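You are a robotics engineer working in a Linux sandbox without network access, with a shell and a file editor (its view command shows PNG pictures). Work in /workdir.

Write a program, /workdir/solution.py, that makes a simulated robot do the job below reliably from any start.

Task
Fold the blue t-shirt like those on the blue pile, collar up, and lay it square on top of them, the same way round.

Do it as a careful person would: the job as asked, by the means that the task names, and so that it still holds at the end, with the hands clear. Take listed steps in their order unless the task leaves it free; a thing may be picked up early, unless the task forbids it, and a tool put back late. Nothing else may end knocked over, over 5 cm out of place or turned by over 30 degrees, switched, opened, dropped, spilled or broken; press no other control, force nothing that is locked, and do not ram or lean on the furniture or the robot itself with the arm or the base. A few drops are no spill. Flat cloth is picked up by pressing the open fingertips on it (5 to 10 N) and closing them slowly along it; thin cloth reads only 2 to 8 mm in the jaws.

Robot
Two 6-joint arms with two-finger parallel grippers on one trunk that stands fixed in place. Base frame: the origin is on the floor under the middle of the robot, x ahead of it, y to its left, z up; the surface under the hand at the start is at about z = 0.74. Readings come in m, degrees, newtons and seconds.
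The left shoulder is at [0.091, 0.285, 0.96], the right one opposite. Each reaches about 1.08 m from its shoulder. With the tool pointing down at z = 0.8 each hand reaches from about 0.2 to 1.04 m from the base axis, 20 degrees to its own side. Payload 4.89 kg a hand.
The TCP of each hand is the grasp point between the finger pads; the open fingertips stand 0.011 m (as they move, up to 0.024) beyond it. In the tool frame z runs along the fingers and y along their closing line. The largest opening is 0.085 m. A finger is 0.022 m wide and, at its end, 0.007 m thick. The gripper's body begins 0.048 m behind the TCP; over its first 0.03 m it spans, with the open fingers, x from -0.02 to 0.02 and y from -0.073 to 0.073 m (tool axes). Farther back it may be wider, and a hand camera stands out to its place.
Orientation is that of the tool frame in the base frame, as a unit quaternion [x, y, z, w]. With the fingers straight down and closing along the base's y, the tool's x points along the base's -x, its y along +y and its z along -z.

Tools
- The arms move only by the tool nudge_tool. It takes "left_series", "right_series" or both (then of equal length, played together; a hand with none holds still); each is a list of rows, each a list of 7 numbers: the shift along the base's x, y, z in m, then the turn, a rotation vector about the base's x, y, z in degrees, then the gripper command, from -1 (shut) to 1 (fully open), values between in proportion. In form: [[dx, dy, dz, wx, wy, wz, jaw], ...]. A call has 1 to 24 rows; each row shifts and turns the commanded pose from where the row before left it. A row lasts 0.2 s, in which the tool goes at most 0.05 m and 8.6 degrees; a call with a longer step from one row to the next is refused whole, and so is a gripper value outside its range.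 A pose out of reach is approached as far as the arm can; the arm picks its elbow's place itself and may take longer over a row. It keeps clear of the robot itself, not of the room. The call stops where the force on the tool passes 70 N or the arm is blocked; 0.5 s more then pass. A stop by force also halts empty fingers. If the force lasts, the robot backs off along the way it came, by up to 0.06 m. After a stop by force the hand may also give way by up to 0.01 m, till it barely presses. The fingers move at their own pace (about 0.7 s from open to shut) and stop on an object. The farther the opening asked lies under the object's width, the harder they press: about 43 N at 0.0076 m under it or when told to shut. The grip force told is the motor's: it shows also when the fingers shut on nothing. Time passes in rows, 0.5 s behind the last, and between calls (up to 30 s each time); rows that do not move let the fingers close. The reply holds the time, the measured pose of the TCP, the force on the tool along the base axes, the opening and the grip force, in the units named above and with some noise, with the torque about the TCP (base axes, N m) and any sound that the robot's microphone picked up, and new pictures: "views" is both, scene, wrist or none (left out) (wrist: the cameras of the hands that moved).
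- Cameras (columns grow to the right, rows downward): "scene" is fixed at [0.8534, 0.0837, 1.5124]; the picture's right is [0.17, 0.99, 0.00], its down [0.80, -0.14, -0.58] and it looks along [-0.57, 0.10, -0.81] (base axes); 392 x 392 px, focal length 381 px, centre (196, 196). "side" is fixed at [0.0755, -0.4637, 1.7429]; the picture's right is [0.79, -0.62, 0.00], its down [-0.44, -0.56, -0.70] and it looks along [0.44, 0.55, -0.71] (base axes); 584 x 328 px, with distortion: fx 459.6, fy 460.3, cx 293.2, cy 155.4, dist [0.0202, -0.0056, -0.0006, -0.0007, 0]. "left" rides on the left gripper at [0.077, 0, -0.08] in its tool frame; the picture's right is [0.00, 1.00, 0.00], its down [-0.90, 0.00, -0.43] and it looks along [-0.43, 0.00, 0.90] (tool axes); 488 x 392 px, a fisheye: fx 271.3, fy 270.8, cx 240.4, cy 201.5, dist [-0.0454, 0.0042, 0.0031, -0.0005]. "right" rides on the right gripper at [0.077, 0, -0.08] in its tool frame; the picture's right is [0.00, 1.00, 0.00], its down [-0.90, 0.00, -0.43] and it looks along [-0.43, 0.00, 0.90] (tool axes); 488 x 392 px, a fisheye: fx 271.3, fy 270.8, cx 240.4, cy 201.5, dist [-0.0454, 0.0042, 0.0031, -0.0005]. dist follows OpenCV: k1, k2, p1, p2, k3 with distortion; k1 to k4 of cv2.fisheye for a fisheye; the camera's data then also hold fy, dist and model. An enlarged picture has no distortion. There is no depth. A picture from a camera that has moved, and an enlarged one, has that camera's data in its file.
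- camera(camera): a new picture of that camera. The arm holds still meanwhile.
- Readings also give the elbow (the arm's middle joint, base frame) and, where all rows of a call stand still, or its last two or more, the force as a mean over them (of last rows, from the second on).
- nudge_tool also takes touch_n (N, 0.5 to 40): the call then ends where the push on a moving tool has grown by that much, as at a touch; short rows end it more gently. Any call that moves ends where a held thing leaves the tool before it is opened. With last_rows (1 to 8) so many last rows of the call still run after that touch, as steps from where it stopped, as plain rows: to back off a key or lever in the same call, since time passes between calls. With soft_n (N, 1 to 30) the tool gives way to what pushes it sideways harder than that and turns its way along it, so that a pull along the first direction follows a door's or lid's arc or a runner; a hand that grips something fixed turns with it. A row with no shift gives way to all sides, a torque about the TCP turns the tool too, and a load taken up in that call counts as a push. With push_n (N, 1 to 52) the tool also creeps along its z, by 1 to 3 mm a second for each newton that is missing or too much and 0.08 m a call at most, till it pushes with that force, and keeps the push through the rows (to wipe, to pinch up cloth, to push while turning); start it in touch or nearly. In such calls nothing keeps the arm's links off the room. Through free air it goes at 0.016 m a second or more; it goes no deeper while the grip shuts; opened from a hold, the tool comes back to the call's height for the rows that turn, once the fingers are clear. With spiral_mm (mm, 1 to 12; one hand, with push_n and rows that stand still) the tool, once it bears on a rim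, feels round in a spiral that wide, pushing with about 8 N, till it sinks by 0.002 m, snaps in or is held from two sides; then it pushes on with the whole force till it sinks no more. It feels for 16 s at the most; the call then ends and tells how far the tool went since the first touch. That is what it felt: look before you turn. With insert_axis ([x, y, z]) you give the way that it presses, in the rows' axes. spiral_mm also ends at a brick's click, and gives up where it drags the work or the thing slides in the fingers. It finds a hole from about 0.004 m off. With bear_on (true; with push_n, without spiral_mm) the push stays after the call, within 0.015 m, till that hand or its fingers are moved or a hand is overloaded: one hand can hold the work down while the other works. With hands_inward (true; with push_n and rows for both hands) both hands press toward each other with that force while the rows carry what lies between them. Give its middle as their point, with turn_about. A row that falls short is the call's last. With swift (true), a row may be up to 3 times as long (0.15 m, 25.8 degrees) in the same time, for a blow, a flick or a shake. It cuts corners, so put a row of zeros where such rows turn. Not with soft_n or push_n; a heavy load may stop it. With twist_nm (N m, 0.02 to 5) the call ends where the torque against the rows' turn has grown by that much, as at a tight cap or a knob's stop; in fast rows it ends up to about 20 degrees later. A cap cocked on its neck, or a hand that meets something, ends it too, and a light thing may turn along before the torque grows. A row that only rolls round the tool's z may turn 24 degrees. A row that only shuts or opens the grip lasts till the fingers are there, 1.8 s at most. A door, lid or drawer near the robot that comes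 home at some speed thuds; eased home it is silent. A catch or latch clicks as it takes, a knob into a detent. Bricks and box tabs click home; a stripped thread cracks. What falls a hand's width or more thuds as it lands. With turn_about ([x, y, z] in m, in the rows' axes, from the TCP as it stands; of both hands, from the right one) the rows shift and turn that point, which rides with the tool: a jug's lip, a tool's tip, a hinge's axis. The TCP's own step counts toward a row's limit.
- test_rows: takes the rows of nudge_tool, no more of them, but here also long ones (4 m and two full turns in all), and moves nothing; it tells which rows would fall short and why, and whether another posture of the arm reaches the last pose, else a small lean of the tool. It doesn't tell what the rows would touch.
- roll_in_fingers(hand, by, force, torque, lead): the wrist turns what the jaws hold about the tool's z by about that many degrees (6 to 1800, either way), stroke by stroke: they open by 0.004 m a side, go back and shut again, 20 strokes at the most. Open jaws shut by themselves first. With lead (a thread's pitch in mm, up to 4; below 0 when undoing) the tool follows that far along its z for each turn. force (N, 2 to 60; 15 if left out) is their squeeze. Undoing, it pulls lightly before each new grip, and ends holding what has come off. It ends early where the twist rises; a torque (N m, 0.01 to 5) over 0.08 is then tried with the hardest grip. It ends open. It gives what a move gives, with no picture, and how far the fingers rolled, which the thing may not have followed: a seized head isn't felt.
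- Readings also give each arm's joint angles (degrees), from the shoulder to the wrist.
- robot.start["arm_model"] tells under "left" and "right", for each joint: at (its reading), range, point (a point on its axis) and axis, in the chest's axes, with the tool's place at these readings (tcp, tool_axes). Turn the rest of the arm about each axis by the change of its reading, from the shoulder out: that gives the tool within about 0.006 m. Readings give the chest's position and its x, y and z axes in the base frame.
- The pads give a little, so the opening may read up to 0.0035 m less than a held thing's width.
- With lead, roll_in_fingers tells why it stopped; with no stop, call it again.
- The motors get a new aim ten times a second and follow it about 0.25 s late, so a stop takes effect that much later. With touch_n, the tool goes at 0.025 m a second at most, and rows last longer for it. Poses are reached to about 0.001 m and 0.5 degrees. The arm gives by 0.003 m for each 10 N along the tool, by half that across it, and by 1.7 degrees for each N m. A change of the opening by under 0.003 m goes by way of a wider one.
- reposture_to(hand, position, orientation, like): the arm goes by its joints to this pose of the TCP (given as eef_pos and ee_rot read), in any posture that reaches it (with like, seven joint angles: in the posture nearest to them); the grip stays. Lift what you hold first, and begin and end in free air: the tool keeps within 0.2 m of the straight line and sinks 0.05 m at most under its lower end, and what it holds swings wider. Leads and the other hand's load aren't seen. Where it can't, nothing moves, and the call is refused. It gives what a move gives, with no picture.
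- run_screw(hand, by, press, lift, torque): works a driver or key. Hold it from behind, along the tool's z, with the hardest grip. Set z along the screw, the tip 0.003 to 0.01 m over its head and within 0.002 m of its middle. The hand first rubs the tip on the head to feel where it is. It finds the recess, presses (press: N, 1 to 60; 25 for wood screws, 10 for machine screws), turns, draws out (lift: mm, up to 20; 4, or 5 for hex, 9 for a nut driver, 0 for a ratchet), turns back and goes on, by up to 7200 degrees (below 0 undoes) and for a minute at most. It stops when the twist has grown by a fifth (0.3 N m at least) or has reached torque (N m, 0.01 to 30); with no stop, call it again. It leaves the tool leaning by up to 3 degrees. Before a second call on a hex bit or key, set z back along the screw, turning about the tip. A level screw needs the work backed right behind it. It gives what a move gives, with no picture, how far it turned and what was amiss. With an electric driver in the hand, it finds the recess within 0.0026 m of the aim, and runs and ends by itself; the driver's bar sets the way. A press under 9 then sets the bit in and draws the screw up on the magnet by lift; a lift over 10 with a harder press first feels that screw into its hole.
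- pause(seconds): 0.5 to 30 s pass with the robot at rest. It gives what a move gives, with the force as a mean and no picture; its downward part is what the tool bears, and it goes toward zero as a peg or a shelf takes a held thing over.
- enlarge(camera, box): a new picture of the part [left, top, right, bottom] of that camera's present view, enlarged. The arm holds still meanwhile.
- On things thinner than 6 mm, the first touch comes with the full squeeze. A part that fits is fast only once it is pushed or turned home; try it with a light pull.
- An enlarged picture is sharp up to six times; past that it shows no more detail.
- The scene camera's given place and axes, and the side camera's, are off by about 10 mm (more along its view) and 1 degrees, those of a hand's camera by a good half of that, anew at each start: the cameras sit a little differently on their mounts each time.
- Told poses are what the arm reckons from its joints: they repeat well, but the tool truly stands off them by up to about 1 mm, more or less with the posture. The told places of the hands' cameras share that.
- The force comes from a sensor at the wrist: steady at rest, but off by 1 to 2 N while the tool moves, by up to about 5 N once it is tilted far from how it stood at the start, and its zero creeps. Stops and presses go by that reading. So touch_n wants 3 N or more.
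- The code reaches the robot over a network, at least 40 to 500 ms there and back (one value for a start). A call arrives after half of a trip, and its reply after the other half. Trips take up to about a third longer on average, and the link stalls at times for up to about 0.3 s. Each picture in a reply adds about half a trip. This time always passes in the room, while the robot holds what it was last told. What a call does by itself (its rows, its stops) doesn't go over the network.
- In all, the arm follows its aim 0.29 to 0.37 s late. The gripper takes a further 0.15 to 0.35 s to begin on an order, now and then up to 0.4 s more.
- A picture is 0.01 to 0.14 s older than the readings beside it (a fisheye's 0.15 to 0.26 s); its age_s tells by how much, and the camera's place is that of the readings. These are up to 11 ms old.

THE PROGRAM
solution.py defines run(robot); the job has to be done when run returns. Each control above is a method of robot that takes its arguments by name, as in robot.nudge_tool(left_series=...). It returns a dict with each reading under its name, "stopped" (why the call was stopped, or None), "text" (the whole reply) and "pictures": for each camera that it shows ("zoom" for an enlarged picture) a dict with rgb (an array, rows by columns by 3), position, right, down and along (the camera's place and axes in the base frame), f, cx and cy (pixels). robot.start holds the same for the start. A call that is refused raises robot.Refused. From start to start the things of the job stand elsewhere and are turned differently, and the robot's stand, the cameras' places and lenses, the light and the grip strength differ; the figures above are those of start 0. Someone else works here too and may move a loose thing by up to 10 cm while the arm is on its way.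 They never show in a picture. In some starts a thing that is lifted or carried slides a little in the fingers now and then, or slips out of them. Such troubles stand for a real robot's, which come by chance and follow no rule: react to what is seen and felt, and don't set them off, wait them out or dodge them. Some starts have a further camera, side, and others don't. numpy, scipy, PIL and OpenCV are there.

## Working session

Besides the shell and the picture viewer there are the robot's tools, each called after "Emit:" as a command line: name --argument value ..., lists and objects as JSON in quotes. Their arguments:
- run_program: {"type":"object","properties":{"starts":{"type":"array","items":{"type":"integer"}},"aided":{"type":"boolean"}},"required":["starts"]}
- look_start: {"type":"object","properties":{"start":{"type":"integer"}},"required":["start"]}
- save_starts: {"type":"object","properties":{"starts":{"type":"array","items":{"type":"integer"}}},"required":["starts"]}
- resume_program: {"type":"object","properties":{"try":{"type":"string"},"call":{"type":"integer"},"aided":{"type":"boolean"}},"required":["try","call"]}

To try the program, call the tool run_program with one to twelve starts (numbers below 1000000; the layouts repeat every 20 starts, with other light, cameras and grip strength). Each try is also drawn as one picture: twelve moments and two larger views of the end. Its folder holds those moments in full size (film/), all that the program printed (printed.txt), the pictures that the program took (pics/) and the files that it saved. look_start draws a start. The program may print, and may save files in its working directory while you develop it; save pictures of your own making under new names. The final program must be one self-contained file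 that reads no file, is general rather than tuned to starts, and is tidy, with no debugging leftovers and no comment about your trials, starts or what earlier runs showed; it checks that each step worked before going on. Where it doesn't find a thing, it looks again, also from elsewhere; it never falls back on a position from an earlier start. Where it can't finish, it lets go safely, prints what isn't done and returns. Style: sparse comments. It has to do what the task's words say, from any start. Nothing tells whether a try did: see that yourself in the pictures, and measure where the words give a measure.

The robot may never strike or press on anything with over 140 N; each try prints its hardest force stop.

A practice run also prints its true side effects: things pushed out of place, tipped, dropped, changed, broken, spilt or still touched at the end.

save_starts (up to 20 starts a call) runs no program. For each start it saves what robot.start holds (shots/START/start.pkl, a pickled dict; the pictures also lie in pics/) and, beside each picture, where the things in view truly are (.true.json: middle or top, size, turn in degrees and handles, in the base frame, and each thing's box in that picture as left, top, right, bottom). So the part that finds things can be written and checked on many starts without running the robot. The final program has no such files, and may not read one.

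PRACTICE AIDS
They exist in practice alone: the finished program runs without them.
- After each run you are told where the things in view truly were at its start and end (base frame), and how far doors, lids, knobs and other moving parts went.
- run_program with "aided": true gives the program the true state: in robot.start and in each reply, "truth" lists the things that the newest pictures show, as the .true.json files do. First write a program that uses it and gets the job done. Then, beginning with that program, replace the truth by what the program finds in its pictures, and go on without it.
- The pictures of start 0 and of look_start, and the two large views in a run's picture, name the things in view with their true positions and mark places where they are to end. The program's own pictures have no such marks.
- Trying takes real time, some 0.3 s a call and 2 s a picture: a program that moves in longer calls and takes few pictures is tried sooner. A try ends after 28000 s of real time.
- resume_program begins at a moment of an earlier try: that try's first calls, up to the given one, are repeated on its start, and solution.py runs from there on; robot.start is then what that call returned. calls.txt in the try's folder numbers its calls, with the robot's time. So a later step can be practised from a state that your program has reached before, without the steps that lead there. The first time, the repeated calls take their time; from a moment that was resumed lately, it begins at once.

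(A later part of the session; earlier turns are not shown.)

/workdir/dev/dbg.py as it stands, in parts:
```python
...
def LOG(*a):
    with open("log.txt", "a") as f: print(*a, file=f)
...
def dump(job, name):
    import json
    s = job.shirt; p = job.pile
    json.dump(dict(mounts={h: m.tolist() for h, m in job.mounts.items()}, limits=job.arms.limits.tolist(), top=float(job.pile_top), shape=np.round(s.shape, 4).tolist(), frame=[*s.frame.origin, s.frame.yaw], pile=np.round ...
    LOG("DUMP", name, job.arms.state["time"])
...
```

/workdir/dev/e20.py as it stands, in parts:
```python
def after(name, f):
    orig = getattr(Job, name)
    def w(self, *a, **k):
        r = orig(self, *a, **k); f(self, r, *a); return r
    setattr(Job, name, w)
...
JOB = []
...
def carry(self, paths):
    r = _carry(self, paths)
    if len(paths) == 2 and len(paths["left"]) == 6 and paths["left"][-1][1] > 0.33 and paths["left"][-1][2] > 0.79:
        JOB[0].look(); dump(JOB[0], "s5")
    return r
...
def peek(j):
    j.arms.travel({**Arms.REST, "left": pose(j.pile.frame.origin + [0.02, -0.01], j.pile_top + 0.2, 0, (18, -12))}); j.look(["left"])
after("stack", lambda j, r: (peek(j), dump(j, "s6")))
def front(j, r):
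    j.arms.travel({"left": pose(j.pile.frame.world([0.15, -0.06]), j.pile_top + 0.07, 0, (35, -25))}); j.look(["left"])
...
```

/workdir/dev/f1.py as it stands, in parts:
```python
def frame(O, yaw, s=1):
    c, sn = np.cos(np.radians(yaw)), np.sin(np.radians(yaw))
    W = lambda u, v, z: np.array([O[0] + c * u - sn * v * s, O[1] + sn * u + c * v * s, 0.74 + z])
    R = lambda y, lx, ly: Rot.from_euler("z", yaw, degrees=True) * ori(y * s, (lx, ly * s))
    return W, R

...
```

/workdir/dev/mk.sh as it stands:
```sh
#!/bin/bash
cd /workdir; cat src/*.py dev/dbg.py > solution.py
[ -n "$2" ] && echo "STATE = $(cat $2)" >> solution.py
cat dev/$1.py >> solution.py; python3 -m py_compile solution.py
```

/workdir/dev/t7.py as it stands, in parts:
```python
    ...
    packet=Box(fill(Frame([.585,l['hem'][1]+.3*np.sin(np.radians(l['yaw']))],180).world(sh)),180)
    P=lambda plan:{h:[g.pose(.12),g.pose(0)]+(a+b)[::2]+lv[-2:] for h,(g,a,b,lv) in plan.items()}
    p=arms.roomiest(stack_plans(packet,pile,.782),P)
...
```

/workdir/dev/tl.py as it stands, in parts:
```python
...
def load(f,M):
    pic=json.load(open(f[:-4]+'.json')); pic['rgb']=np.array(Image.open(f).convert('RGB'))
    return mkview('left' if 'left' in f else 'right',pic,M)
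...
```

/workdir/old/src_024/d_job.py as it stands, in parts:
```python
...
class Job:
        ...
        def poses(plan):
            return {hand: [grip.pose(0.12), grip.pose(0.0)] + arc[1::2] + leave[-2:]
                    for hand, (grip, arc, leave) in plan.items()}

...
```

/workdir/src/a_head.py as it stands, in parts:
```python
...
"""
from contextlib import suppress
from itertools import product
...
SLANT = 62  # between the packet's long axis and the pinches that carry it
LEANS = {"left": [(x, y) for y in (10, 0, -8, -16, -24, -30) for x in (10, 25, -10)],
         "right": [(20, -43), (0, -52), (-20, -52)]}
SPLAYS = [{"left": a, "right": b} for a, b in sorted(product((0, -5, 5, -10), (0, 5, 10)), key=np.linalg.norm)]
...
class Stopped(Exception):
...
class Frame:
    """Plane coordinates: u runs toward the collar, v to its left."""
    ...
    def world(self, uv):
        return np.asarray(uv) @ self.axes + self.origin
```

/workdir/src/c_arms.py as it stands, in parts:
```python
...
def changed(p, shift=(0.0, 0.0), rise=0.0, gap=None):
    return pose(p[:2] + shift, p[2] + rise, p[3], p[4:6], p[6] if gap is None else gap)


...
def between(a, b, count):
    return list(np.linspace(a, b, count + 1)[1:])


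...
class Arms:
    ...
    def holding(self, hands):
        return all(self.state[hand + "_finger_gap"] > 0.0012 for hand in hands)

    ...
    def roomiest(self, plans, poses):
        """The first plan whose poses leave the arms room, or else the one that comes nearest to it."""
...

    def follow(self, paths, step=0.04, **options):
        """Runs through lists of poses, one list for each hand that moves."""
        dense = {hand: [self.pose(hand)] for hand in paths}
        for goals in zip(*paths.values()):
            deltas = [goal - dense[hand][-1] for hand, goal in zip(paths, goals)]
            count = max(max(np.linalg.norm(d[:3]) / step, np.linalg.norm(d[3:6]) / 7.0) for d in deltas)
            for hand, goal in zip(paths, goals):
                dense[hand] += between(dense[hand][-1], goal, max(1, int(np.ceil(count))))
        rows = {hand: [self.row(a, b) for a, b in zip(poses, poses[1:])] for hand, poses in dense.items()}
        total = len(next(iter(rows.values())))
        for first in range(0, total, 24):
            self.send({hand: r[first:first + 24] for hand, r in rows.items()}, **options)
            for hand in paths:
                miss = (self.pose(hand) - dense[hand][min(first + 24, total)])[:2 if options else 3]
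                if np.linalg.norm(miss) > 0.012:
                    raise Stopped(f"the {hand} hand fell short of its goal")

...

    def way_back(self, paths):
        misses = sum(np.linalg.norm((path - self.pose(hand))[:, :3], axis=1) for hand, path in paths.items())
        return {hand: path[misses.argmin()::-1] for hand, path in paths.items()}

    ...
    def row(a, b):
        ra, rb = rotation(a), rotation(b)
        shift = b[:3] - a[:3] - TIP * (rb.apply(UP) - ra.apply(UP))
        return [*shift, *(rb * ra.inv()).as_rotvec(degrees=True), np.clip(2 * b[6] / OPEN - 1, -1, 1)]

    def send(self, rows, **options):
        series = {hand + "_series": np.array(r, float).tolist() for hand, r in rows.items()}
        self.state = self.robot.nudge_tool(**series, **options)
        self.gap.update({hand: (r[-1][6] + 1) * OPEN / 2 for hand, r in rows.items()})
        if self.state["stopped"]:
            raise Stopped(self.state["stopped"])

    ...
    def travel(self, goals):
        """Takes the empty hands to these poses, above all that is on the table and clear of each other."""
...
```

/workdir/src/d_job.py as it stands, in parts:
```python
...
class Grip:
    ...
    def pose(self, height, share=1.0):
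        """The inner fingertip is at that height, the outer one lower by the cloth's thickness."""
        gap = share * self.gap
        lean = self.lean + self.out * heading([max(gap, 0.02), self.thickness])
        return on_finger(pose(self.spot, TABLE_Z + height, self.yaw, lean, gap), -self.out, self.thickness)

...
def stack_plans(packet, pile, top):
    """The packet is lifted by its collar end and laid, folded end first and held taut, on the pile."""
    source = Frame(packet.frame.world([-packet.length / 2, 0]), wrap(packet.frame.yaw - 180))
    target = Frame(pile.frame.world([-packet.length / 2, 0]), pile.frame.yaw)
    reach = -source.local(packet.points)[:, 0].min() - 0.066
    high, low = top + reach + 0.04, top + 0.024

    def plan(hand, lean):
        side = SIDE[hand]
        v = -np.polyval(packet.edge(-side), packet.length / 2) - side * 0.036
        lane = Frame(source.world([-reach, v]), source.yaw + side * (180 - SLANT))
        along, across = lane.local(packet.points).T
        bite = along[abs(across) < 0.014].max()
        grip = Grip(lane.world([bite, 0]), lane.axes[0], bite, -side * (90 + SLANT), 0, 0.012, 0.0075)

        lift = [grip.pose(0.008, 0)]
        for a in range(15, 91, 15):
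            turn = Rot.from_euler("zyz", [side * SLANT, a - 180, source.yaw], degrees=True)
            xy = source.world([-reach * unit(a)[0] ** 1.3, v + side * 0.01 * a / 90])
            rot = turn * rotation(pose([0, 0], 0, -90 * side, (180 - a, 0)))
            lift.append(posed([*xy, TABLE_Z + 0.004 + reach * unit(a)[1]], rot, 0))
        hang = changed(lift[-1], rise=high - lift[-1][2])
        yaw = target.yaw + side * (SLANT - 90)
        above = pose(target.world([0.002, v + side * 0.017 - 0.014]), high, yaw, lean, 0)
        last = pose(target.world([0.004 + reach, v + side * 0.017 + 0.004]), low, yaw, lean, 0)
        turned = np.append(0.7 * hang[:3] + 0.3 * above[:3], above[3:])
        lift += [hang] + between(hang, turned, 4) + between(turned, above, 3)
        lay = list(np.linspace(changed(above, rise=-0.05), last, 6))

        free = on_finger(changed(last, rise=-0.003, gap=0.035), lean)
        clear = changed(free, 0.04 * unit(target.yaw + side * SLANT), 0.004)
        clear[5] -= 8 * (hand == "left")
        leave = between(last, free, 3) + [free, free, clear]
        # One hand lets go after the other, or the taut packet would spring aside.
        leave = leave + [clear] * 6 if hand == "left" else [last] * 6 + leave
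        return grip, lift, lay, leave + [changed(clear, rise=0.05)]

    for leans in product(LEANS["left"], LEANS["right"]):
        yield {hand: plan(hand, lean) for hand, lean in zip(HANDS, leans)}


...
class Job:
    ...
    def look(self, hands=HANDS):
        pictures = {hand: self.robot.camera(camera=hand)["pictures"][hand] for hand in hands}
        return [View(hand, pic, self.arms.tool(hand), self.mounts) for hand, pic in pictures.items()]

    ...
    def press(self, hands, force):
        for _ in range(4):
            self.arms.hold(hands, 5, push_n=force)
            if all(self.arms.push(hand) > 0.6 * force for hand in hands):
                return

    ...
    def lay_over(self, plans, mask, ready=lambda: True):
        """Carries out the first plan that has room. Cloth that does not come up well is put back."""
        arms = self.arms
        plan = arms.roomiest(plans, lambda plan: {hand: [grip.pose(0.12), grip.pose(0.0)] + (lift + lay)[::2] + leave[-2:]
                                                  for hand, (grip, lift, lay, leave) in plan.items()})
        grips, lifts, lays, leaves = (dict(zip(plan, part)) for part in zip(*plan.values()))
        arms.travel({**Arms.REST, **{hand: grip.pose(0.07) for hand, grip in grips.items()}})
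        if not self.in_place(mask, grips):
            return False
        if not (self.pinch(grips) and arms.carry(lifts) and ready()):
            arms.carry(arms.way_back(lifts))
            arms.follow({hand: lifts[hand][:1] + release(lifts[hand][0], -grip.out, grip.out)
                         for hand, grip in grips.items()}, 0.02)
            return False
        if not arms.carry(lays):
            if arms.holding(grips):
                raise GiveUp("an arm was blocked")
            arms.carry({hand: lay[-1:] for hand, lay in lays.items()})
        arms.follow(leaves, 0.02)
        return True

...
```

View /workdir/my/s.png

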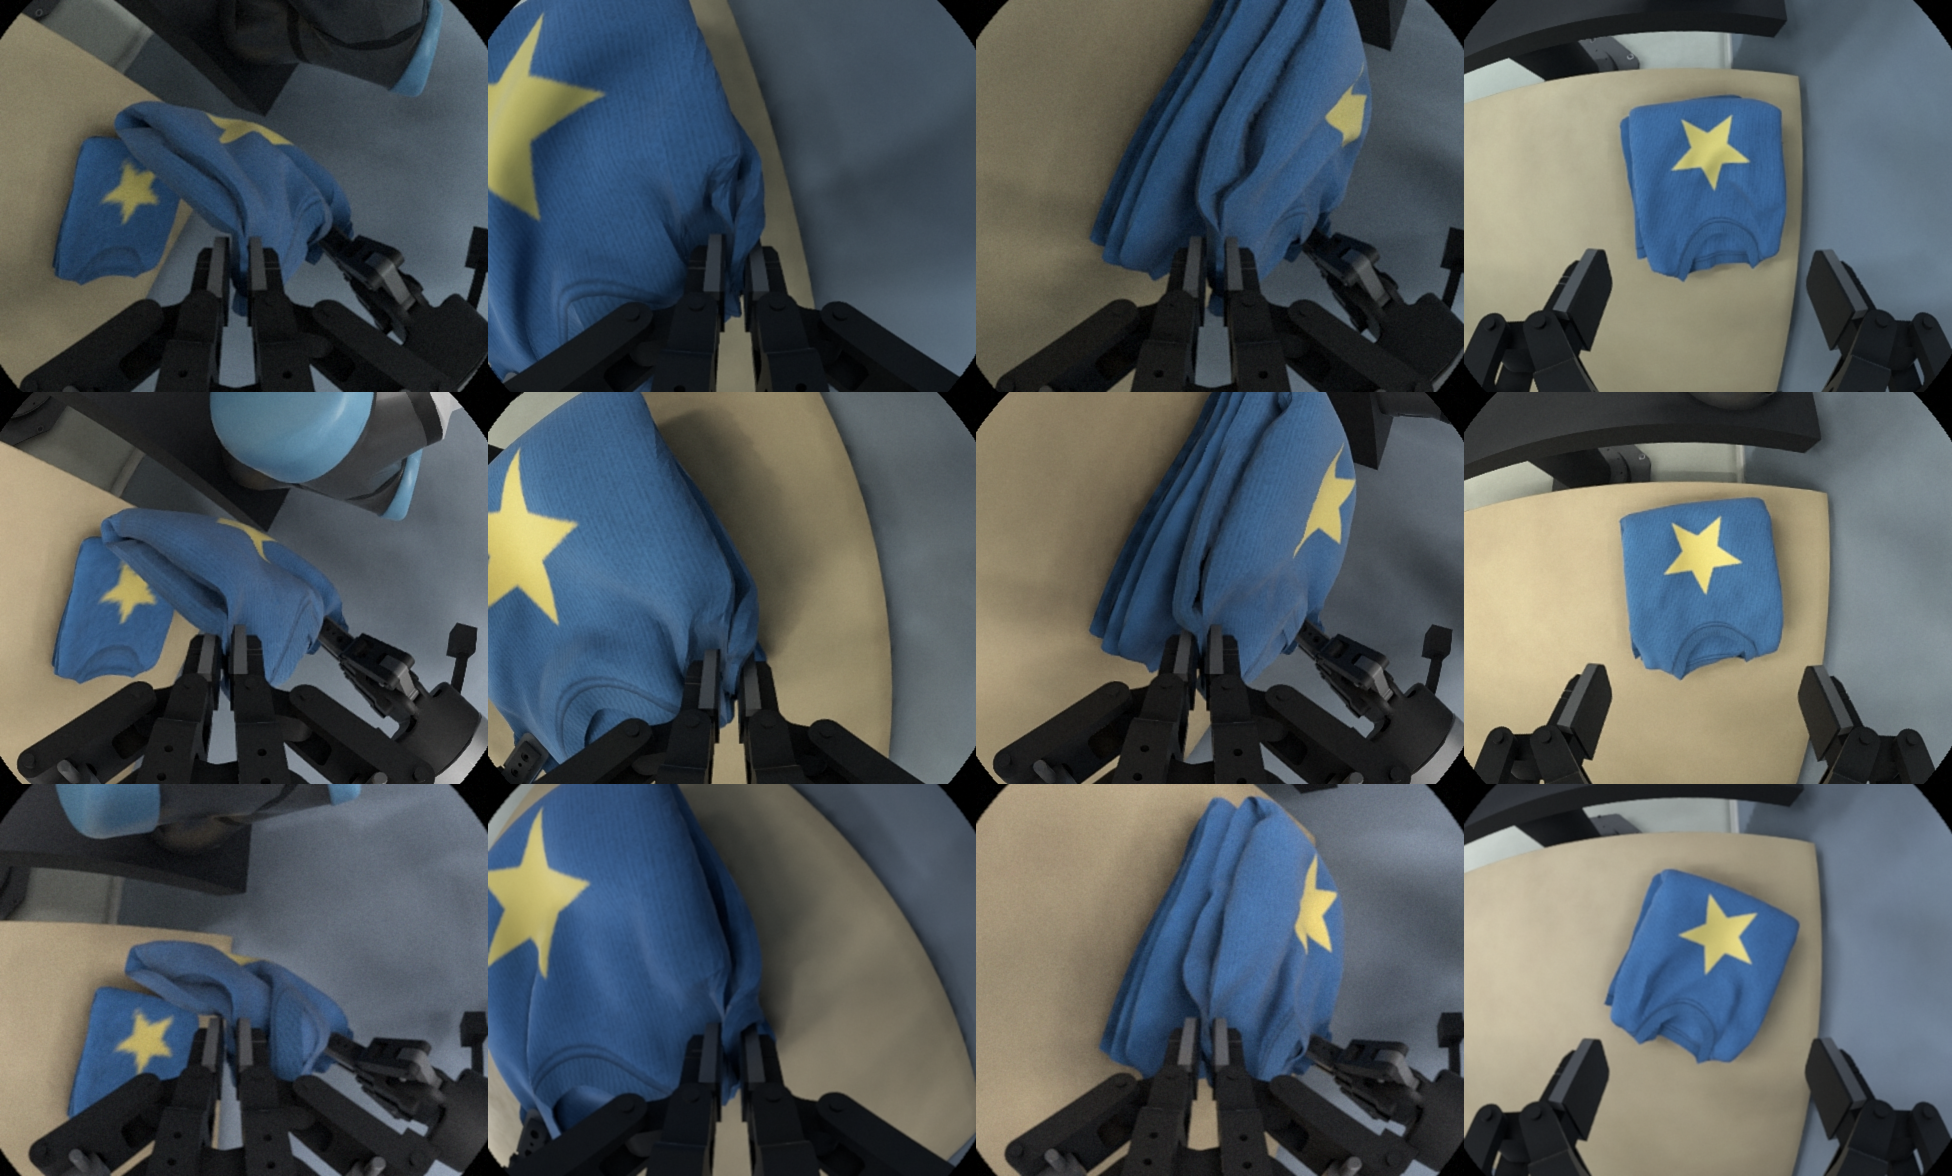

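```bash
cd /workdir; cp -r src old/src_026; python3 - <<'E'
import re
p='src/c_arms.py'; s=open(p).read()
old=s[s.index("    def follow(self"):s.index("    def way_back")]
new='''    def follow(self, paths, step=0.04, loaded=False, **options):
        """Runs through lists of poses, one list for each hand that moves."""
        dense = {hand: [self.pose(hand)] for hand in paths}
        for goals in zip(*paths.values()):
            deltas = [goal - dense[hand][-1] for hand, goal in zip(paths, goals)]
            count = max(max(np.linalg.norm(d[:3]) / step, np.linalg.norm(d[3:6]) / 7.0) for d in deltas)
            for hand, goal in zip(paths, goals):
                dense[hand] += between(dense[hand][-1], goal, max(1, int(np.ceil(count))))
        rows = {hand: [self.row(a, b) for a, b in zip(poses, poses[1:])] for hand, poses in dense.items()}
        total = len(next(iter(rows.values())))
        for first in range(0, total, 24):
            try:
                self.send({hand: r[first:first + 24] for hand, r in rows.items()}, **options)
            except Stopped as stop:
                # Cloth that comes off an open finger also stops a call.
                freed = re.search(r"row (\\d+).*left the tool", str(stop))
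                if loaded or not freed:
                    raise
                done = min(first + int(freed[1]), total)
                return self.follow({hand: poses[done:] for hand, poses in dense.items()}, step, **options)
            for hand in paths:
                miss = (self.pose(hand) - dense[hand][min(first + 24, total)])[:2 if options else 3]
                if np.linalg.norm(miss) > 0.012:
                    raise Stopped(f"the {hand} hand fell short of its goal")

    def carry(self, paths):
        """Follows the paths with cloth in the jaws; tells whether it arrived in all of them."""
        try:
            self.follow(paths, 0.035, loaded=True)
        except Stopped:
            return False
        return self.holding(paths)

'''
s=s.replace(old,new); open(p,'w').write(s)
p='src/a_head.py'; s=open(p).read()
s=s.replace('from contextlib import suppress','import re\nfrom contextlib import suppress')
s=s.replace('''LEANS = {"left": [(x, y) for y in (10, 0, -8, -16, -24, -30) for x in (10, 25, -10)],
         "right": [(20, -43), (0, -52), (-20, -52)]}''','''SKEW = 5.5  # the unlike leans of the hands turn the packet between them by this much
LEANS = [*product([(x, y) for y in (10, 0, -8, -16, -24, -30) for x in (10, 25, -10)], [(20, -43), (0, -52), (-20, -52)]),
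         *product([(25, -24), (40, -24), (40, -30)], [(30, -38), (38, -36)])]''')
open(p,'w').write(s)
p='src/d_job.py'; s=open(p).read()
s=s.replace('''    target = Frame(pile.frame.world([-packet.length / 2, 0]), pile.frame.yaw)
''','''    target = Frame(pile.frame.world([0.004, 0.002]), pile.frame.yaw + SKEW)
''')
s=s.replace('target.world([0.002, v + side * 0.017 - 0.014])','target.world([-packet.length / 2, v + side * 0.017 - 0.006])')
s=s.replace('target.world([0.004 + reach, v + side * 0.017 + 0.004])','target.world([reach - packet.length / 2, v + side * 0.017])')
s=s.replace('for leans in product(LEANS["left"], LEANS["right"]):','for leans in LEANS:')
s=s.replace('(lift + lay)[::2] + leave[-2:]','lift[::2] + lay + leave[-2:]')
open(p,'w').write(s)
E
sed -i 's/(a+b)\[::2\]/a[::2]+b/; s/\[12:\]//' dev/t7.py; time python3 dev/t7.py
grep -h "left the tool" runs/026*/log.txt | cut -c1-50,100-260; grep -h "Stopped" runs/026*/printed.txt
python3 - <<'E'
import json,glob,cv2
f='/workdir/shots/3/pics/000_left'
fs=glob.glob('/workdir/shots/3/pics/*'); print(fs)
for f in fs:
    if f.endswith('.true.json'):
        d=json.load(open(f)); print(f,[ (t['name'],t.get('box')) for t in (d if isinstance(d,list) else d['things'])]); print([t for t in d if t['name']=='blue t-shirt'])
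E
```

```text
0.314 0 [[10.0, -8.0], [20.0, -43.0]] 11 -8 58 [51. 18. 25.] 133 104
0.375 1 [[25.0, -8.0], [20.0, -43.0]] 5 -8 49 [62. 49. 25.] 152 91
0.197 2 [[10.0, -30.0], [20.0, -43.0]] 4 -8 11 [26. 21. 14.] 109 51
0.354 3 [[10.0, -16.0], [0.0, -52.0]] 11 -8 27 [82. 80. 25.] 54 83
0.253 4 [[10.0, -16.0], [20.0, -43.0]] 6 -8 19 [37. 19. 14.] 39 77
0.255 5 [[10.0, -16.0], [20.0, -43.0]] 7 -8 29 [36. 19. 15.] 79 85
0.287 6 [[10.0, -16.0], [20.0, -43.0]] 11 -8 32 [53. 43. 25.] 134 66
0.252 7 [[10.0, -16.0], [20.0, -43.0]] 11 -8 24 [17. 21.  8.] 64 64
0.267 8 [[25.0, -8.0], [20.0, -43.0]] 2 -8 41 [25. 25. 18.] 134 82
0.321 9 [[-10.0, -16.0], [20.0, -43.0]] 4 -8 13 [86. 71. 25.] 107 62
0.186 10 [[10.0, -24.0], [20.0, -43.0]] 10 -8 16 [21. 22. 13.] 117 61
0.285 11 [[10.0, -24.0], [20.0, -43.0]] 3 -8 8 [40. 44. 25.] 111 58
0.379 12 [[10.0, -8.0], [0.0, -52.0]] 3 -8 47 [66. 53. 25.] 81 87
0.247 13 [[10.0, -24.0], [20.0, -43.0]] 8 -8 8 [14. 12.  0.] 52 58
0.304 14 [[10.0, 0.0], [20.0, -43.0]] 3 -8 49 [68. 56. 25.] 135 100
0.242 15 [[25.0, -24.0], [38.0, -36.0]] 6 -8 82 [46. 25. 25.] 171 116
0.246 16 [[10.0, -30.0], [20.0, -43.0]] 6 -8 2 [25. 14.  5.] 68 42
0.193 17 [[10.0, -16.0], [20.0, -43.0]] 7 -8 14 [22. 28. 15.] 24 81
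0.328 18 [[10.0, -8.0], [20.0, -43.0]] 11 -8 49 [81. 77. 25.] 153 85
0.338 19 [[10.0, -8.0], [20.0, -43.0]] 11 -8 62 [71. 40. 25.] 130 102
[194.2|1488] n5 l:[0.643, 0.504, 0.803][-12, 0, 0]): the held thing left the tool; the commanded pose is now the measured one stopped in row 5 (left hand): the held thing left the tool; the commanded pose is now
[176.9|1563] n5 l:[0.536, 0.447, 0.808][1, -10, -1): the held thing left the tool; the commanded pose is now the measured one stopped in row 5 (left hand): the held thing left the tool; the commanded pose is now
[219.0|1660] n7 l:[0.518, 0.404, 0.859][20, 1, 0] , 0] F[-0.5, -0.1] g84.8/0 stopped in row 4 (left hand): the held thing left the tool; the commanded pose is now the measured one stopped in row 4 (left hand): t
[177.8|1499] n5 l:[0.531, 0.498, 0.808][-4, 0, 0] ): the held thing left the tool; the commanded pose is now the measured one stopped in row 5 (left hand): the held thing left the tool; the commanded pose is now
[155.9|1317] n5 l:[0.463, 0.465, 0.805][16, 0, 0] : the held thing left the tool; the commanded pose is now the measured one stopped in row 5 (left hand): the held thing left the tool; the commanded pose is now 
[159.9|1449] n5 l:[0.56, 0.412, 0.806][-14, 0, 0] : the held thing left the tool; the commanded pose is now the measured one stopped in row 5 (left hand): the held thing left the tool; the commanded pose is now 
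Stopped: the shirt stands 0.033 m over the pile's edge. Not done: see it lie square.
Stopped: stopped in row 5 (left hand): the held thing left the tool; the commanded pose is now the measured one. Not done: smooth it, see it lie square.
Stopped: an arm was blocked. Not done: lay the shirt on the pile, smooth it, see it lie square.
Stopped: stopped in row 5 (left hand): the held thing left the tool; the commanded pose is now the measured one. Not done: smooth it, see it lie square.
Stopped: stopped in row 4 (left hand): the held thing left the tool; the commanded pose is now the measured one. Not done: see it lie square.
Stopped: stopped in row 5 (left hand): the held thing left the tool; the commanded pose is now the measured one. Not done: smooth it, see it lie square.
Stopped: stopped in row 5 (left hand): the held thing left the tool; the commanded pose is now the measured one. Not done: smooth it, see it lie square.
Stopped: stopped in row 5 (left hand): the held thing left the tool; the commanded pose is now the measured one. Not done: smooth it, see it lie square.
['/workdir/shots/3/pics/000_scene.png', '/workdir/shots/3/pics/000_left.json', '/workdir/shots/3/pics/000_left.png', '/workdir/shots/3/pics/000_side.true.json', '/workdir/shots/3/pics/000_scene.json', '/workdir/shots/3/pics/000_scene.true.json', '/workdir/shots/3/pics/000_right.true.json', '/workdir/shots/3/pics/000_right.png', '/workdir/shots/3/pics/000_left.true.json', '/workdir/shots/3/pics/000_side.json', '/workdir/shots/3/pics/000_right.json', '/workdir/shots/3/pics/000_side.png']
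/workdir/shots/3/pics/000_side.true.json [('blue t-shirt', [221, 135, 361, 227]), ('folded blue t-shirt', [151, 101, 236, 160]), ('folded blue t-shirt', [153, 126, 237, 162]), ('white order tray', [358, 240, 474, 330])]
real	0m8.862s
user	0m8.973s
sys	0m0.060s
Traceback (most recent call last):
  File "<stdin>", line 6, in <module>
TypeError: string indices must be integers, not 'str'
```

```bash
cd /workdir; python3 - <<'E'
s=open('dev/e20.py').read()
s=s[:s.index('def front')]
s=s.replace('after("stack", lambda j, r: (peek(j), dump(j, "s6")))','after("stack", lambda j, r: (JOB.append(j.pile), dump(j, "s6")))').replace('JOB[0].look(); ','JOB[0].look(["right"]); ')
s+='''
def down(j):
    F = JOB[1].frame
    p = j.arms.roomiest((pose(F.world([0.025, 0]) + [dx, -a], 0.97, F.yaw, 25.5 * F.axes[0]) for a in (0, .02, .04, .06, .08, .1, .13) for dx in (0, -.03, .03)), lambda p: {"left": [p]})
    j.arms.travel({**Arms.REST, "left": p})
    r = j.robot.enlarge(camera="left", box=[70, 30, 410, 370])
    z = r["pictures"]["zoom"]
    LOG("ZOOM", {k: (np.array(v).tolist()) for k, v in z.items() if k != "rgb"}, z["rgb"].shape)
    for t in r.get("truth") or []: LOG("   ALL", t)
_inspect = Job.inspect
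def inspect(j):
    try: _inspect(j)
    except GiveUp as e: print("INSPECT", e)
    dump(j, "s7"); down(j)
    F = JOB[1].frame; arms = j.arms
    start = arms.roomiest((pose(F.world([-0.05, 0]), 0.80, F.yaw + 90, (0, -a)) for a in (0,)), lambda p: {"left": [p]})
    arms.travel({"left": changed(start, rise=0.05)}); arms.follow({"left": [start]}); j.press(["left"], 4)
    end = changed(arms.pose("left"), -0.02 * F.axes[1]); end[3] += 8
    arms.follow({"left": [end]}, 0.004, push_n=4)
    arms.follow({"left": [changed(arms.pose("left"), rise=0.06)]}, 0.02)
    down(j)
Job.inspect = inspect
'''
open('dev/e21.py','w').write(s)
E
bash dev/mk.sh e21
```

```text
(no output)
```

Emit:
run_program --starts '[15,16,11,12,18,14,1,3,8,9,10,17]' --aided true

```text
start 15: the program ran to its end; ended at 199 s after 111 calls; force stops 0; side effects: none; picture: runs/027_start15/film.png
truly, at the start (base frame, m): blue t-shirt middle [0.476, 0.111, 0.742], its own corners (two of the hem, then the upper outer ends) [[0.247, -0.059, 0.742], [0.242, 0.274, 0.742], [0.587, 0.365, 0.743], [0.595, -0.139, 0.743]], the middle of its top edge [0.679, 0.114, 0.742], 100% lying open; folded blue t-shirt middle [0.344, 0.5, 0.771], turned -88.0 degrees; folded blue t-shirt middle [0.355, 0.505, 0.75], turned -90.0 degrees; white order tray middle [0.4, -0.285, 0.76], turned -90.0 degrees
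truly, at the end (base frame, m): blue t-shirt middle [0.339, 0.508, 0.795], its own corners (two of the hem, then the upper outer ends) [[0.423, 0.55, 0.791], [0.426, 0.473, 0.787], [0.355, 0.545, 0.786], [0.351, 0.472, 0.792]], the middle of its top edge [0.449, 0.526, 0.783], 27% lying open; white order tray middle [0.4, -0.285, 0.76], turned -90.0 degrees; folded blue t-shirt middle [0.345, 0.5, 0.771], turned -88.0 degrees; folded blue t-shirt middle [0.355, 0.505, 0.75], turned -90.0 degrees
Stopped: the arms have no room. Not done: see it lie square.

start 16: the program ran to its end; ended at 200 s after 101 calls; force stops 0; side effects: kid tee is still touched; picture: runs/027_start16/film.png
truly, at the start (base frame, m): blue t-shirt middle [0.49, 0.008, 0.742], its own corners (two of the hem, then the upper outer ends) [[0.272, -0.175, 0.742], [0.246, 0.157, 0.742], [0.585, 0.269, 0.743], [0.624, -0.234, 0.743]], the middle of its top edge [0.692, 0.024, 0.742], 100% lying open; folded blue t-shirt middle [0.512, 0.444, 0.771], turned -89.0 degrees; folded blue t-shirt middle [0.522, 0.447, 0.75], turned -92.0 degrees; white order tray middle [0.45, -0.385, 0.76], turned -90.0 degrees
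truly, at the end (base frame, m): blue t-shirt middle [0.493, 0.245, 0.875], its own corners (two of the hem, then the upper outer ends) [[0.538, 0.315, 0.749], [0.511, 0.239, 0.746], [0.469, 0.229, 0.823], [0.482, 0.201, 0.894]], the middle of its top edge [0.451, 0.143, 0.885], 15% lying open; folded blue t-shirt middle [0.512, 0.44, 0.771], turned -88.0 degrees; folded blue t-shirt middle [0.522, 0.445, 0.75], turned -91.0 degrees; white order tray middle [0.45, -0.385, 0.76], turned -90.0 degrees
The shirt lies folded on the pile.

start 11: the program ran to its end; ended at 203 s after 98 calls; force stops 0; side effects: kid tee is still touched; picture: runs/027_start11/film.png
truly, at the start (base frame, m): blue t-shirt middle [0.521, 0.037, 0.742], its own corners (two of the hem, then the upper outer ends) [[0.285, -0.124, 0.742], [0.294, 0.209, 0.742], [0.642, 0.286, 0.743], [0.629, -0.218, 0.743]], the middle of its top edge [0.724, 0.032, 0.742], 100% lying open; folded blue t-shirt middle [0.401, 0.429, 0.771], turned -79.0 degrees; white order tray middle [0.45, -0.385, 0.76], turned -90.0 degrees; folded blue t-shirt middle [0.411, 0.441, 0.75], turned -81.0 degrees
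truly, at the end (base frame, m): blue t-shirt middle [0.508, 0.325, 0.88], its own corners (two of the hem, then the upper outer ends) [[0.524, 0.408, 0.781], [0.459, 0.398, 0.787], [0.506, 0.329, 0.79], [0.481, 0.327, 0.833]], the middle of its top edge [0.486, 0.284, 0.766], 12% lying open; folded blue t-shirt middle [0.401, 0.426, 0.771], turned -77.0 degrees; folded blue t-shirt middle [0.411, 0.438, 0.75], turned -79.0 degrees; white order tray middle [0.45, -0.385, 0.76], turned -90.0 degrees
The shirt lies folded on the pile.

start 12: the program ran to its end; ended at 226 s after 114 calls; force stops 0; side effects: none; picture: runs/027_start12/film.png
truly, at the start (base frame, m): blue t-shirt middle [0.619, 0.129, 0.742], its own corners (two of the hem, then the upper outer ends) [[0.396, -0.049, 0.742], [0.379, 0.284, 0.742], [0.721, 0.387, 0.743], [0.747, -0.117, 0.743]], the middle of its top edge [0.822, 0.14, 0.742], 100% lying open; folded blue t-shirt middle [0.617, 0.508, 0.771], turned -102.0 degrees; white order tray middle [0.55, -0.285, 0.76], turned -90.0 degrees; folded blue t-shirt middle [0.627, 0.506, 0.75], turned -105.0 degrees
truly, at the end (base frame, m): blue t-shirt middle [0.616, 0.505, 0.793], its own corners (two of the hem, then the upper outer ends) [[0.707, 0.509, 0.791], [0.7, 0.428, 0.793], [0.645, 0.549, 0.791], [0.618, 0.462, 0.795]], the middle of its top edge [0.71, 0.484, 0.789], 26% lying open; white order tray middle [0.55, -0.285, 0.76], turned -90.0 degrees; folded blue t-shirt middle [0.616, 0.503, 0.771], turned -100.0 degrees; folded blue t-shirt middle [0.626, 0.5, 0.75], turned -102.0 degrees
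The shirt lies folded on the pile.

start 18: the program ran to its end; ended at 224 s after 97 calls; force stops 0; side effects: none; picture: runs/027_start18/film.png
truly, at the start (base frame, m): blue t-shirt middle [0.562, 0.029, 0.742], its own corners (two of the hem, then the upper outer ends) [[0.333, -0.141, 0.742], [0.328, 0.192, 0.742], [0.673, 0.283, 0.743], [0.681, -0.221, 0.743]], the middle of its top edge [0.765, 0.033, 0.742], 100% lying open; white order tray middle [0.45, -0.385, 0.76], turned -90.0 degrees; folded blue t-shirt middle [0.432, 0.392, 0.771], turned -107.0 degrees; folded blue t-shirt middle [0.441, 0.393, 0.75], turned -109.0 degrees
truly, at the end (base frame, m): blue t-shirt middle [0.422, 0.382, 0.794], its own corners (two of the hem, then the upper outer ends) [[0.514, 0.388, 0.791], [0.5, 0.327, 0.79], [0.447, 0.434, 0.791], [0.436, 0.343, 0.794]], the middle of its top edge [0.529, 0.374, 0.784], 27% lying open; folded blue t-shirt middle [0.43, 0.388, 0.771], turned -105.0 degrees; folded blue t-shirt middle [0.44, 0.389, 0.75], turned -107.0 degrees; white order tray middle [0.45, -0.385, 0.76], turned -90.0 degrees
The shirt lies folded on the pile.

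start 14: the program ran to its end; ended at 216 s after 95 calls; force stops 0; side effects: none; picture: runs/027_start14/film.png
truly, at the start (base frame, m): blue t-shirt middle [0.543, 0.017, 0.742], its own corners (two of the hem, then the upper outer ends) [[0.32, -0.16, 0.742], [0.304, 0.173, 0.742], [0.646, 0.275, 0.743], [0.67, -0.229, 0.743]], the middle of its top edge [0.746, 0.027, 0.742], 100% lying open; folded blue t-shirt middle [0.382, 0.373, 0.771], turned -82.0 degrees; folded blue t-shirt middle [0.393, 0.383, 0.75], turned -85.0 degrees; white order tray middle [0.45, -0.385, 0.76], turned -90.0 degrees
truly, at the end (base frame, m): blue t-shirt middle [0.376, 0.365, 0.793], its own corners (two of the hem, then the upper outer ends) [[0.454, 0.394, 0.791], [0.475, 0.345, 0.79], [0.4, 0.423, 0.791], [0.402, 0.319, 0.795]], the middle of its top edge [0.486, 0.388, 0.785], 27% lying open; folded blue t-shirt middle [0.383, 0.366, 0.771], turned -80.0 degrees; folded blue t-shirt middle [0.394, 0.378, 0.75], turned -82.0 degrees; white order tray middle [0.45, -0.385, 0.76], turned -90.0 degrees
The shirt lies folded on the pile.

start 1: the program ran to its end; ended at 189 s after 99 calls; force stops 0; side effects: none; picture: runs/027_start1/film.png
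truly, at the start (base frame, m): blue t-shirt middle [0.607, 0.122, 0.742], its own corners (two of the hem, then the upper outer ends) [[0.376, -0.046, 0.742], [0.375, 0.287, 0.742], [0.721, 0.375, 0.743], [0.723, -0.13, 0.743]], the middle of its top edge [0.81, 0.123, 0.742], 100% lying open; folded blue t-shirt middle [0.454, 0.545, 0.771], turned -88.0 degrees; white order tray middle [0.5, -0.285, 0.76], turned -90.0 degrees; folded blue t-shirt middle [0.464, 0.55, 0.75], turned -91.0 degrees
truly, at the end (base frame, m): blue t-shirt middle [0.452, 0.544, 0.792], its own corners (two of the hem, then the upper outer ends) [[0.532, 0.568, 0.79], [0.547, 0.496, 0.79], [0.474, 0.587, 0.79], [0.469, 0.512, 0.791]], the middle of its top edge [0.561, 0.566, 0.785], 28% lying open; white order tray middle [0.5, -0.285, 0.76], turned -90.0 degrees; folded blue t-shirt middle [0.454, 0.537, 0.771], turned -85.0 degrees; folded blue t-shirt middle [0.466, 0.545, 0.75], turned -87.0 degrees
The shirt lies folded on the pile.

start 3: the program ran to its end; ended at 202 s after 98 calls; force stops 0; side effects: none; picture: runs/027_start3/film.png
truly, at the start (base frame, m): blue t-shirt middle [0.592, 0.057, 0.742], its own corners (two of the hem, then the upper outer ends) [[0.368, -0.119, 0.742], [0.354, 0.213, 0.742], [0.696, 0.314, 0.743], [0.718, -0.19, 0.743]], the middle of its top edge [0.795, 0.066, 0.742], 100% lying open; folded blue t-shirt middle [0.571, 0.452, 0.771], turned -82.0 degrees; folded blue t-shirt middle [0.582, 0.463, 0.75], turned -84.0 degrees; white order tray middle [0.5, -0.335, 0.76], turned -90.0 degrees
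truly, at the end (base frame, m): blue t-shirt middle [0.57, 0.446, 0.793], its own corners (two of the hem, then the upper outer ends) [[0.657, 0.482, 0.796], [0.677, 0.412, 0.793], [0.581, 0.494, 0.791], [0.588, 0.404, 0.8]], the middle of its top edge [0.672, 0.468, 0.789], 27% lying open; folded blue t-shirt middle [0.571, 0.45, 0.771], turned -80.0 degrees; white order tray middle [0.5, -0.335, 0.76], turned -90.0 degrees; folded blue t-shirt middle [0.582, 0.462, 0.75], turned -83.0 degrees
The shirt lies folded on the pile.

start 8: the program ran to its end; ended at 198 s after 101 calls; force stops 0; side effects: none; picture: runs/027_start8/film.png
truly, at the start (base frame, m): blue t-shirt middle [0.499, 0.003, 0.742], its own corners (two of the hem, then the upper outer ends) [[0.267, -0.163, 0.742], [0.268, 0.17, 0.742], [0.614, 0.255, 0.743], [0.614, -0.25, 0.743]], the middle of its top edge [0.702, 0.003, 0.742], 100% lying open; folded blue t-shirt middle [0.455, 0.395, 0.771], turned -96.0 degrees; white order tray middle [0.45, -0.385, 0.76], turned -90.0 degrees; folded blue t-shirt middle [0.465, 0.392, 0.75], turned -98.0 degrees
truly, at the end (base frame, m): blue t-shirt middle [0.449, 0.404, 0.795], its own corners (two of the hem, then the upper outer ends) [[0.538, 0.435, 0.791], [0.511, 0.317, 0.792], [0.47, 0.437, 0.79], [0.447, 0.372, 0.79]], the middle of its top edge [0.56, 0.398, 0.783], 27% lying open; folded blue t-shirt middle [0.455, 0.395, 0.771], turned -96.0 degrees; folded blue t-shirt middle [0.465, 0.392, 0.75], turned -98.0 degrees; white order tray middle [0.45, -0.385, 0.76], turned -90.0 degrees
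The shirt lies folded on the pile.

start 9: the program ran to its end; ended at 222 s after 100 calls; force stops 0; side effects: kid tee is still touched; picture: runs/027_start9/film.png
truly, at the start (base frame, m): blue t-shirt middle [0.562, 0.011, 0.742], its own corners (two of the hem, then the upper outer ends) [[0.341, -0.169, 0.742], [0.321, 0.163, 0.742], [0.661, 0.27, 0.743], [0.693, -0.233, 0.743]], the middle of its top edge [0.764, 0.024, 0.742], 100% lying open; folded blue t-shirt middle [0.471, 0.42, 0.771], turned -86.0 degrees; folded blue t-shirt middle [0.483, 0.426, 0.75], turned -88.0 degrees; white order tray middle [0.45, -0.385, 0.76], turned -90.0 degrees
truly, at the end (base frame, m): blue t-shirt middle [0.508, 0.242, 0.918], its own corners (two of the hem, then the upper outer ends) [[0.547, 0.275, 0.742], [0.465, 0.259, 0.742], [0.499, 0.226, 0.822], [0.486, 0.235, 1.023]], the middle of its top edge [0.521, 0.221, 0.943], 15% lying open; folded blue t-shirt middle [0.471, 0.419, 0.771], turned -86.0 degrees; folded blue t-shirt middle [0.483, 0.426, 0.75], turned -88.0 degrees; white order tray middle [0.45, -0.385, 0.76], turned -90.0 degrees
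The shirt lies folded on the pile.

start 10: the program ran to its end; ended at 234 s after 111 calls; force stops 0; side effects: kid tee is still touched; picture: runs/027_start10/film.png
truly, at the start (base frame, m): blue t-shirt middle [0.42, 0.02, 0.742], its own corners (two of the hem, then the upper outer ends) [[0.186, -0.143, 0.742], [0.191, 0.19, 0.742], [0.539, 0.271, 0.743], [0.531, -0.234, 0.743]], the middle of its top edge [0.623, 0.017, 0.742], 100% lying open; folded blue t-shirt middle [0.377, 0.427, 0.771], turned -83.0 degrees; folded blue t-shirt middle [0.389, 0.436, 0.75], turned -86.0 degrees; white order tray middle [0.4, -0.385, 0.76], turned -90.0 degrees
truly, at the end (base frame, m): blue t-shirt middle [0.502, 0.272, 0.903], its own corners (two of the hem, then the upper outer ends) [[0.51, 0.374, 0.774], [0.472, 0.354, 0.784], [0.474, 0.237, 0.809], [0.516, 0.228, 0.806]], the middle of its top edge [0.49, 0.217, 0.913], 16% lying open; folded blue t-shirt middle [0.377, 0.426, 0.771], turned -83.0 degrees; folded blue t-shirt middle [0.388, 0.436, 0.75], turned -85.0 degrees; white order tray middle [0.4, -0.385, 0.76], turned -90.0 degrees
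The shirt lies folded on the pile.

start 17: the program ran to its end; ended at 247 s after 109 calls; force stops 0; side effects: kid tee is still touched; picture: runs/027_start17/film.png
truly, at the start (base frame, m): blue t-shirt middle [0.431, 0.026, 0.742], its own corners (two of the hem, then the upper outer ends) [[0.193, -0.131, 0.742], [0.207, 0.202, 0.742], [0.556, 0.273, 0.743], [0.535, -0.231, 0.743]], the middle of its top edge [0.634, 0.017, 0.742], 100% lying open; folded blue t-shirt middle [0.497, 0.395, 0.771], turned -70.0 degrees; folded blue t-shirt middle [0.506, 0.404, 0.75], turned -72.0 degrees; white order tray middle [0.4, -0.385, 0.76], turned -90.0 degrees
truly, at the end (base frame, m): blue t-shirt middle [0.503, 0.295, 0.947], its own corners (two of the hem, then the upper outer ends) [[0.523, 0.388, 0.8], [0.442, 0.365, 0.805], [0.492, 0.275, 0.828], [0.486, 0.241, 1.032]], the middle of its top edge [0.51, 0.256, 0.943], 15% lying open; folded blue t-shirt middle [0.497, 0.395, 0.771], turned -70.0 degrees; folded blue t-shirt middle [0.506, 0.404, 0.75], turned -72.0 degrees; white order tray middle [0.4, -0.385, 0.76], turned -90.0 degrees
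The shirt lies folded on the pile.
```

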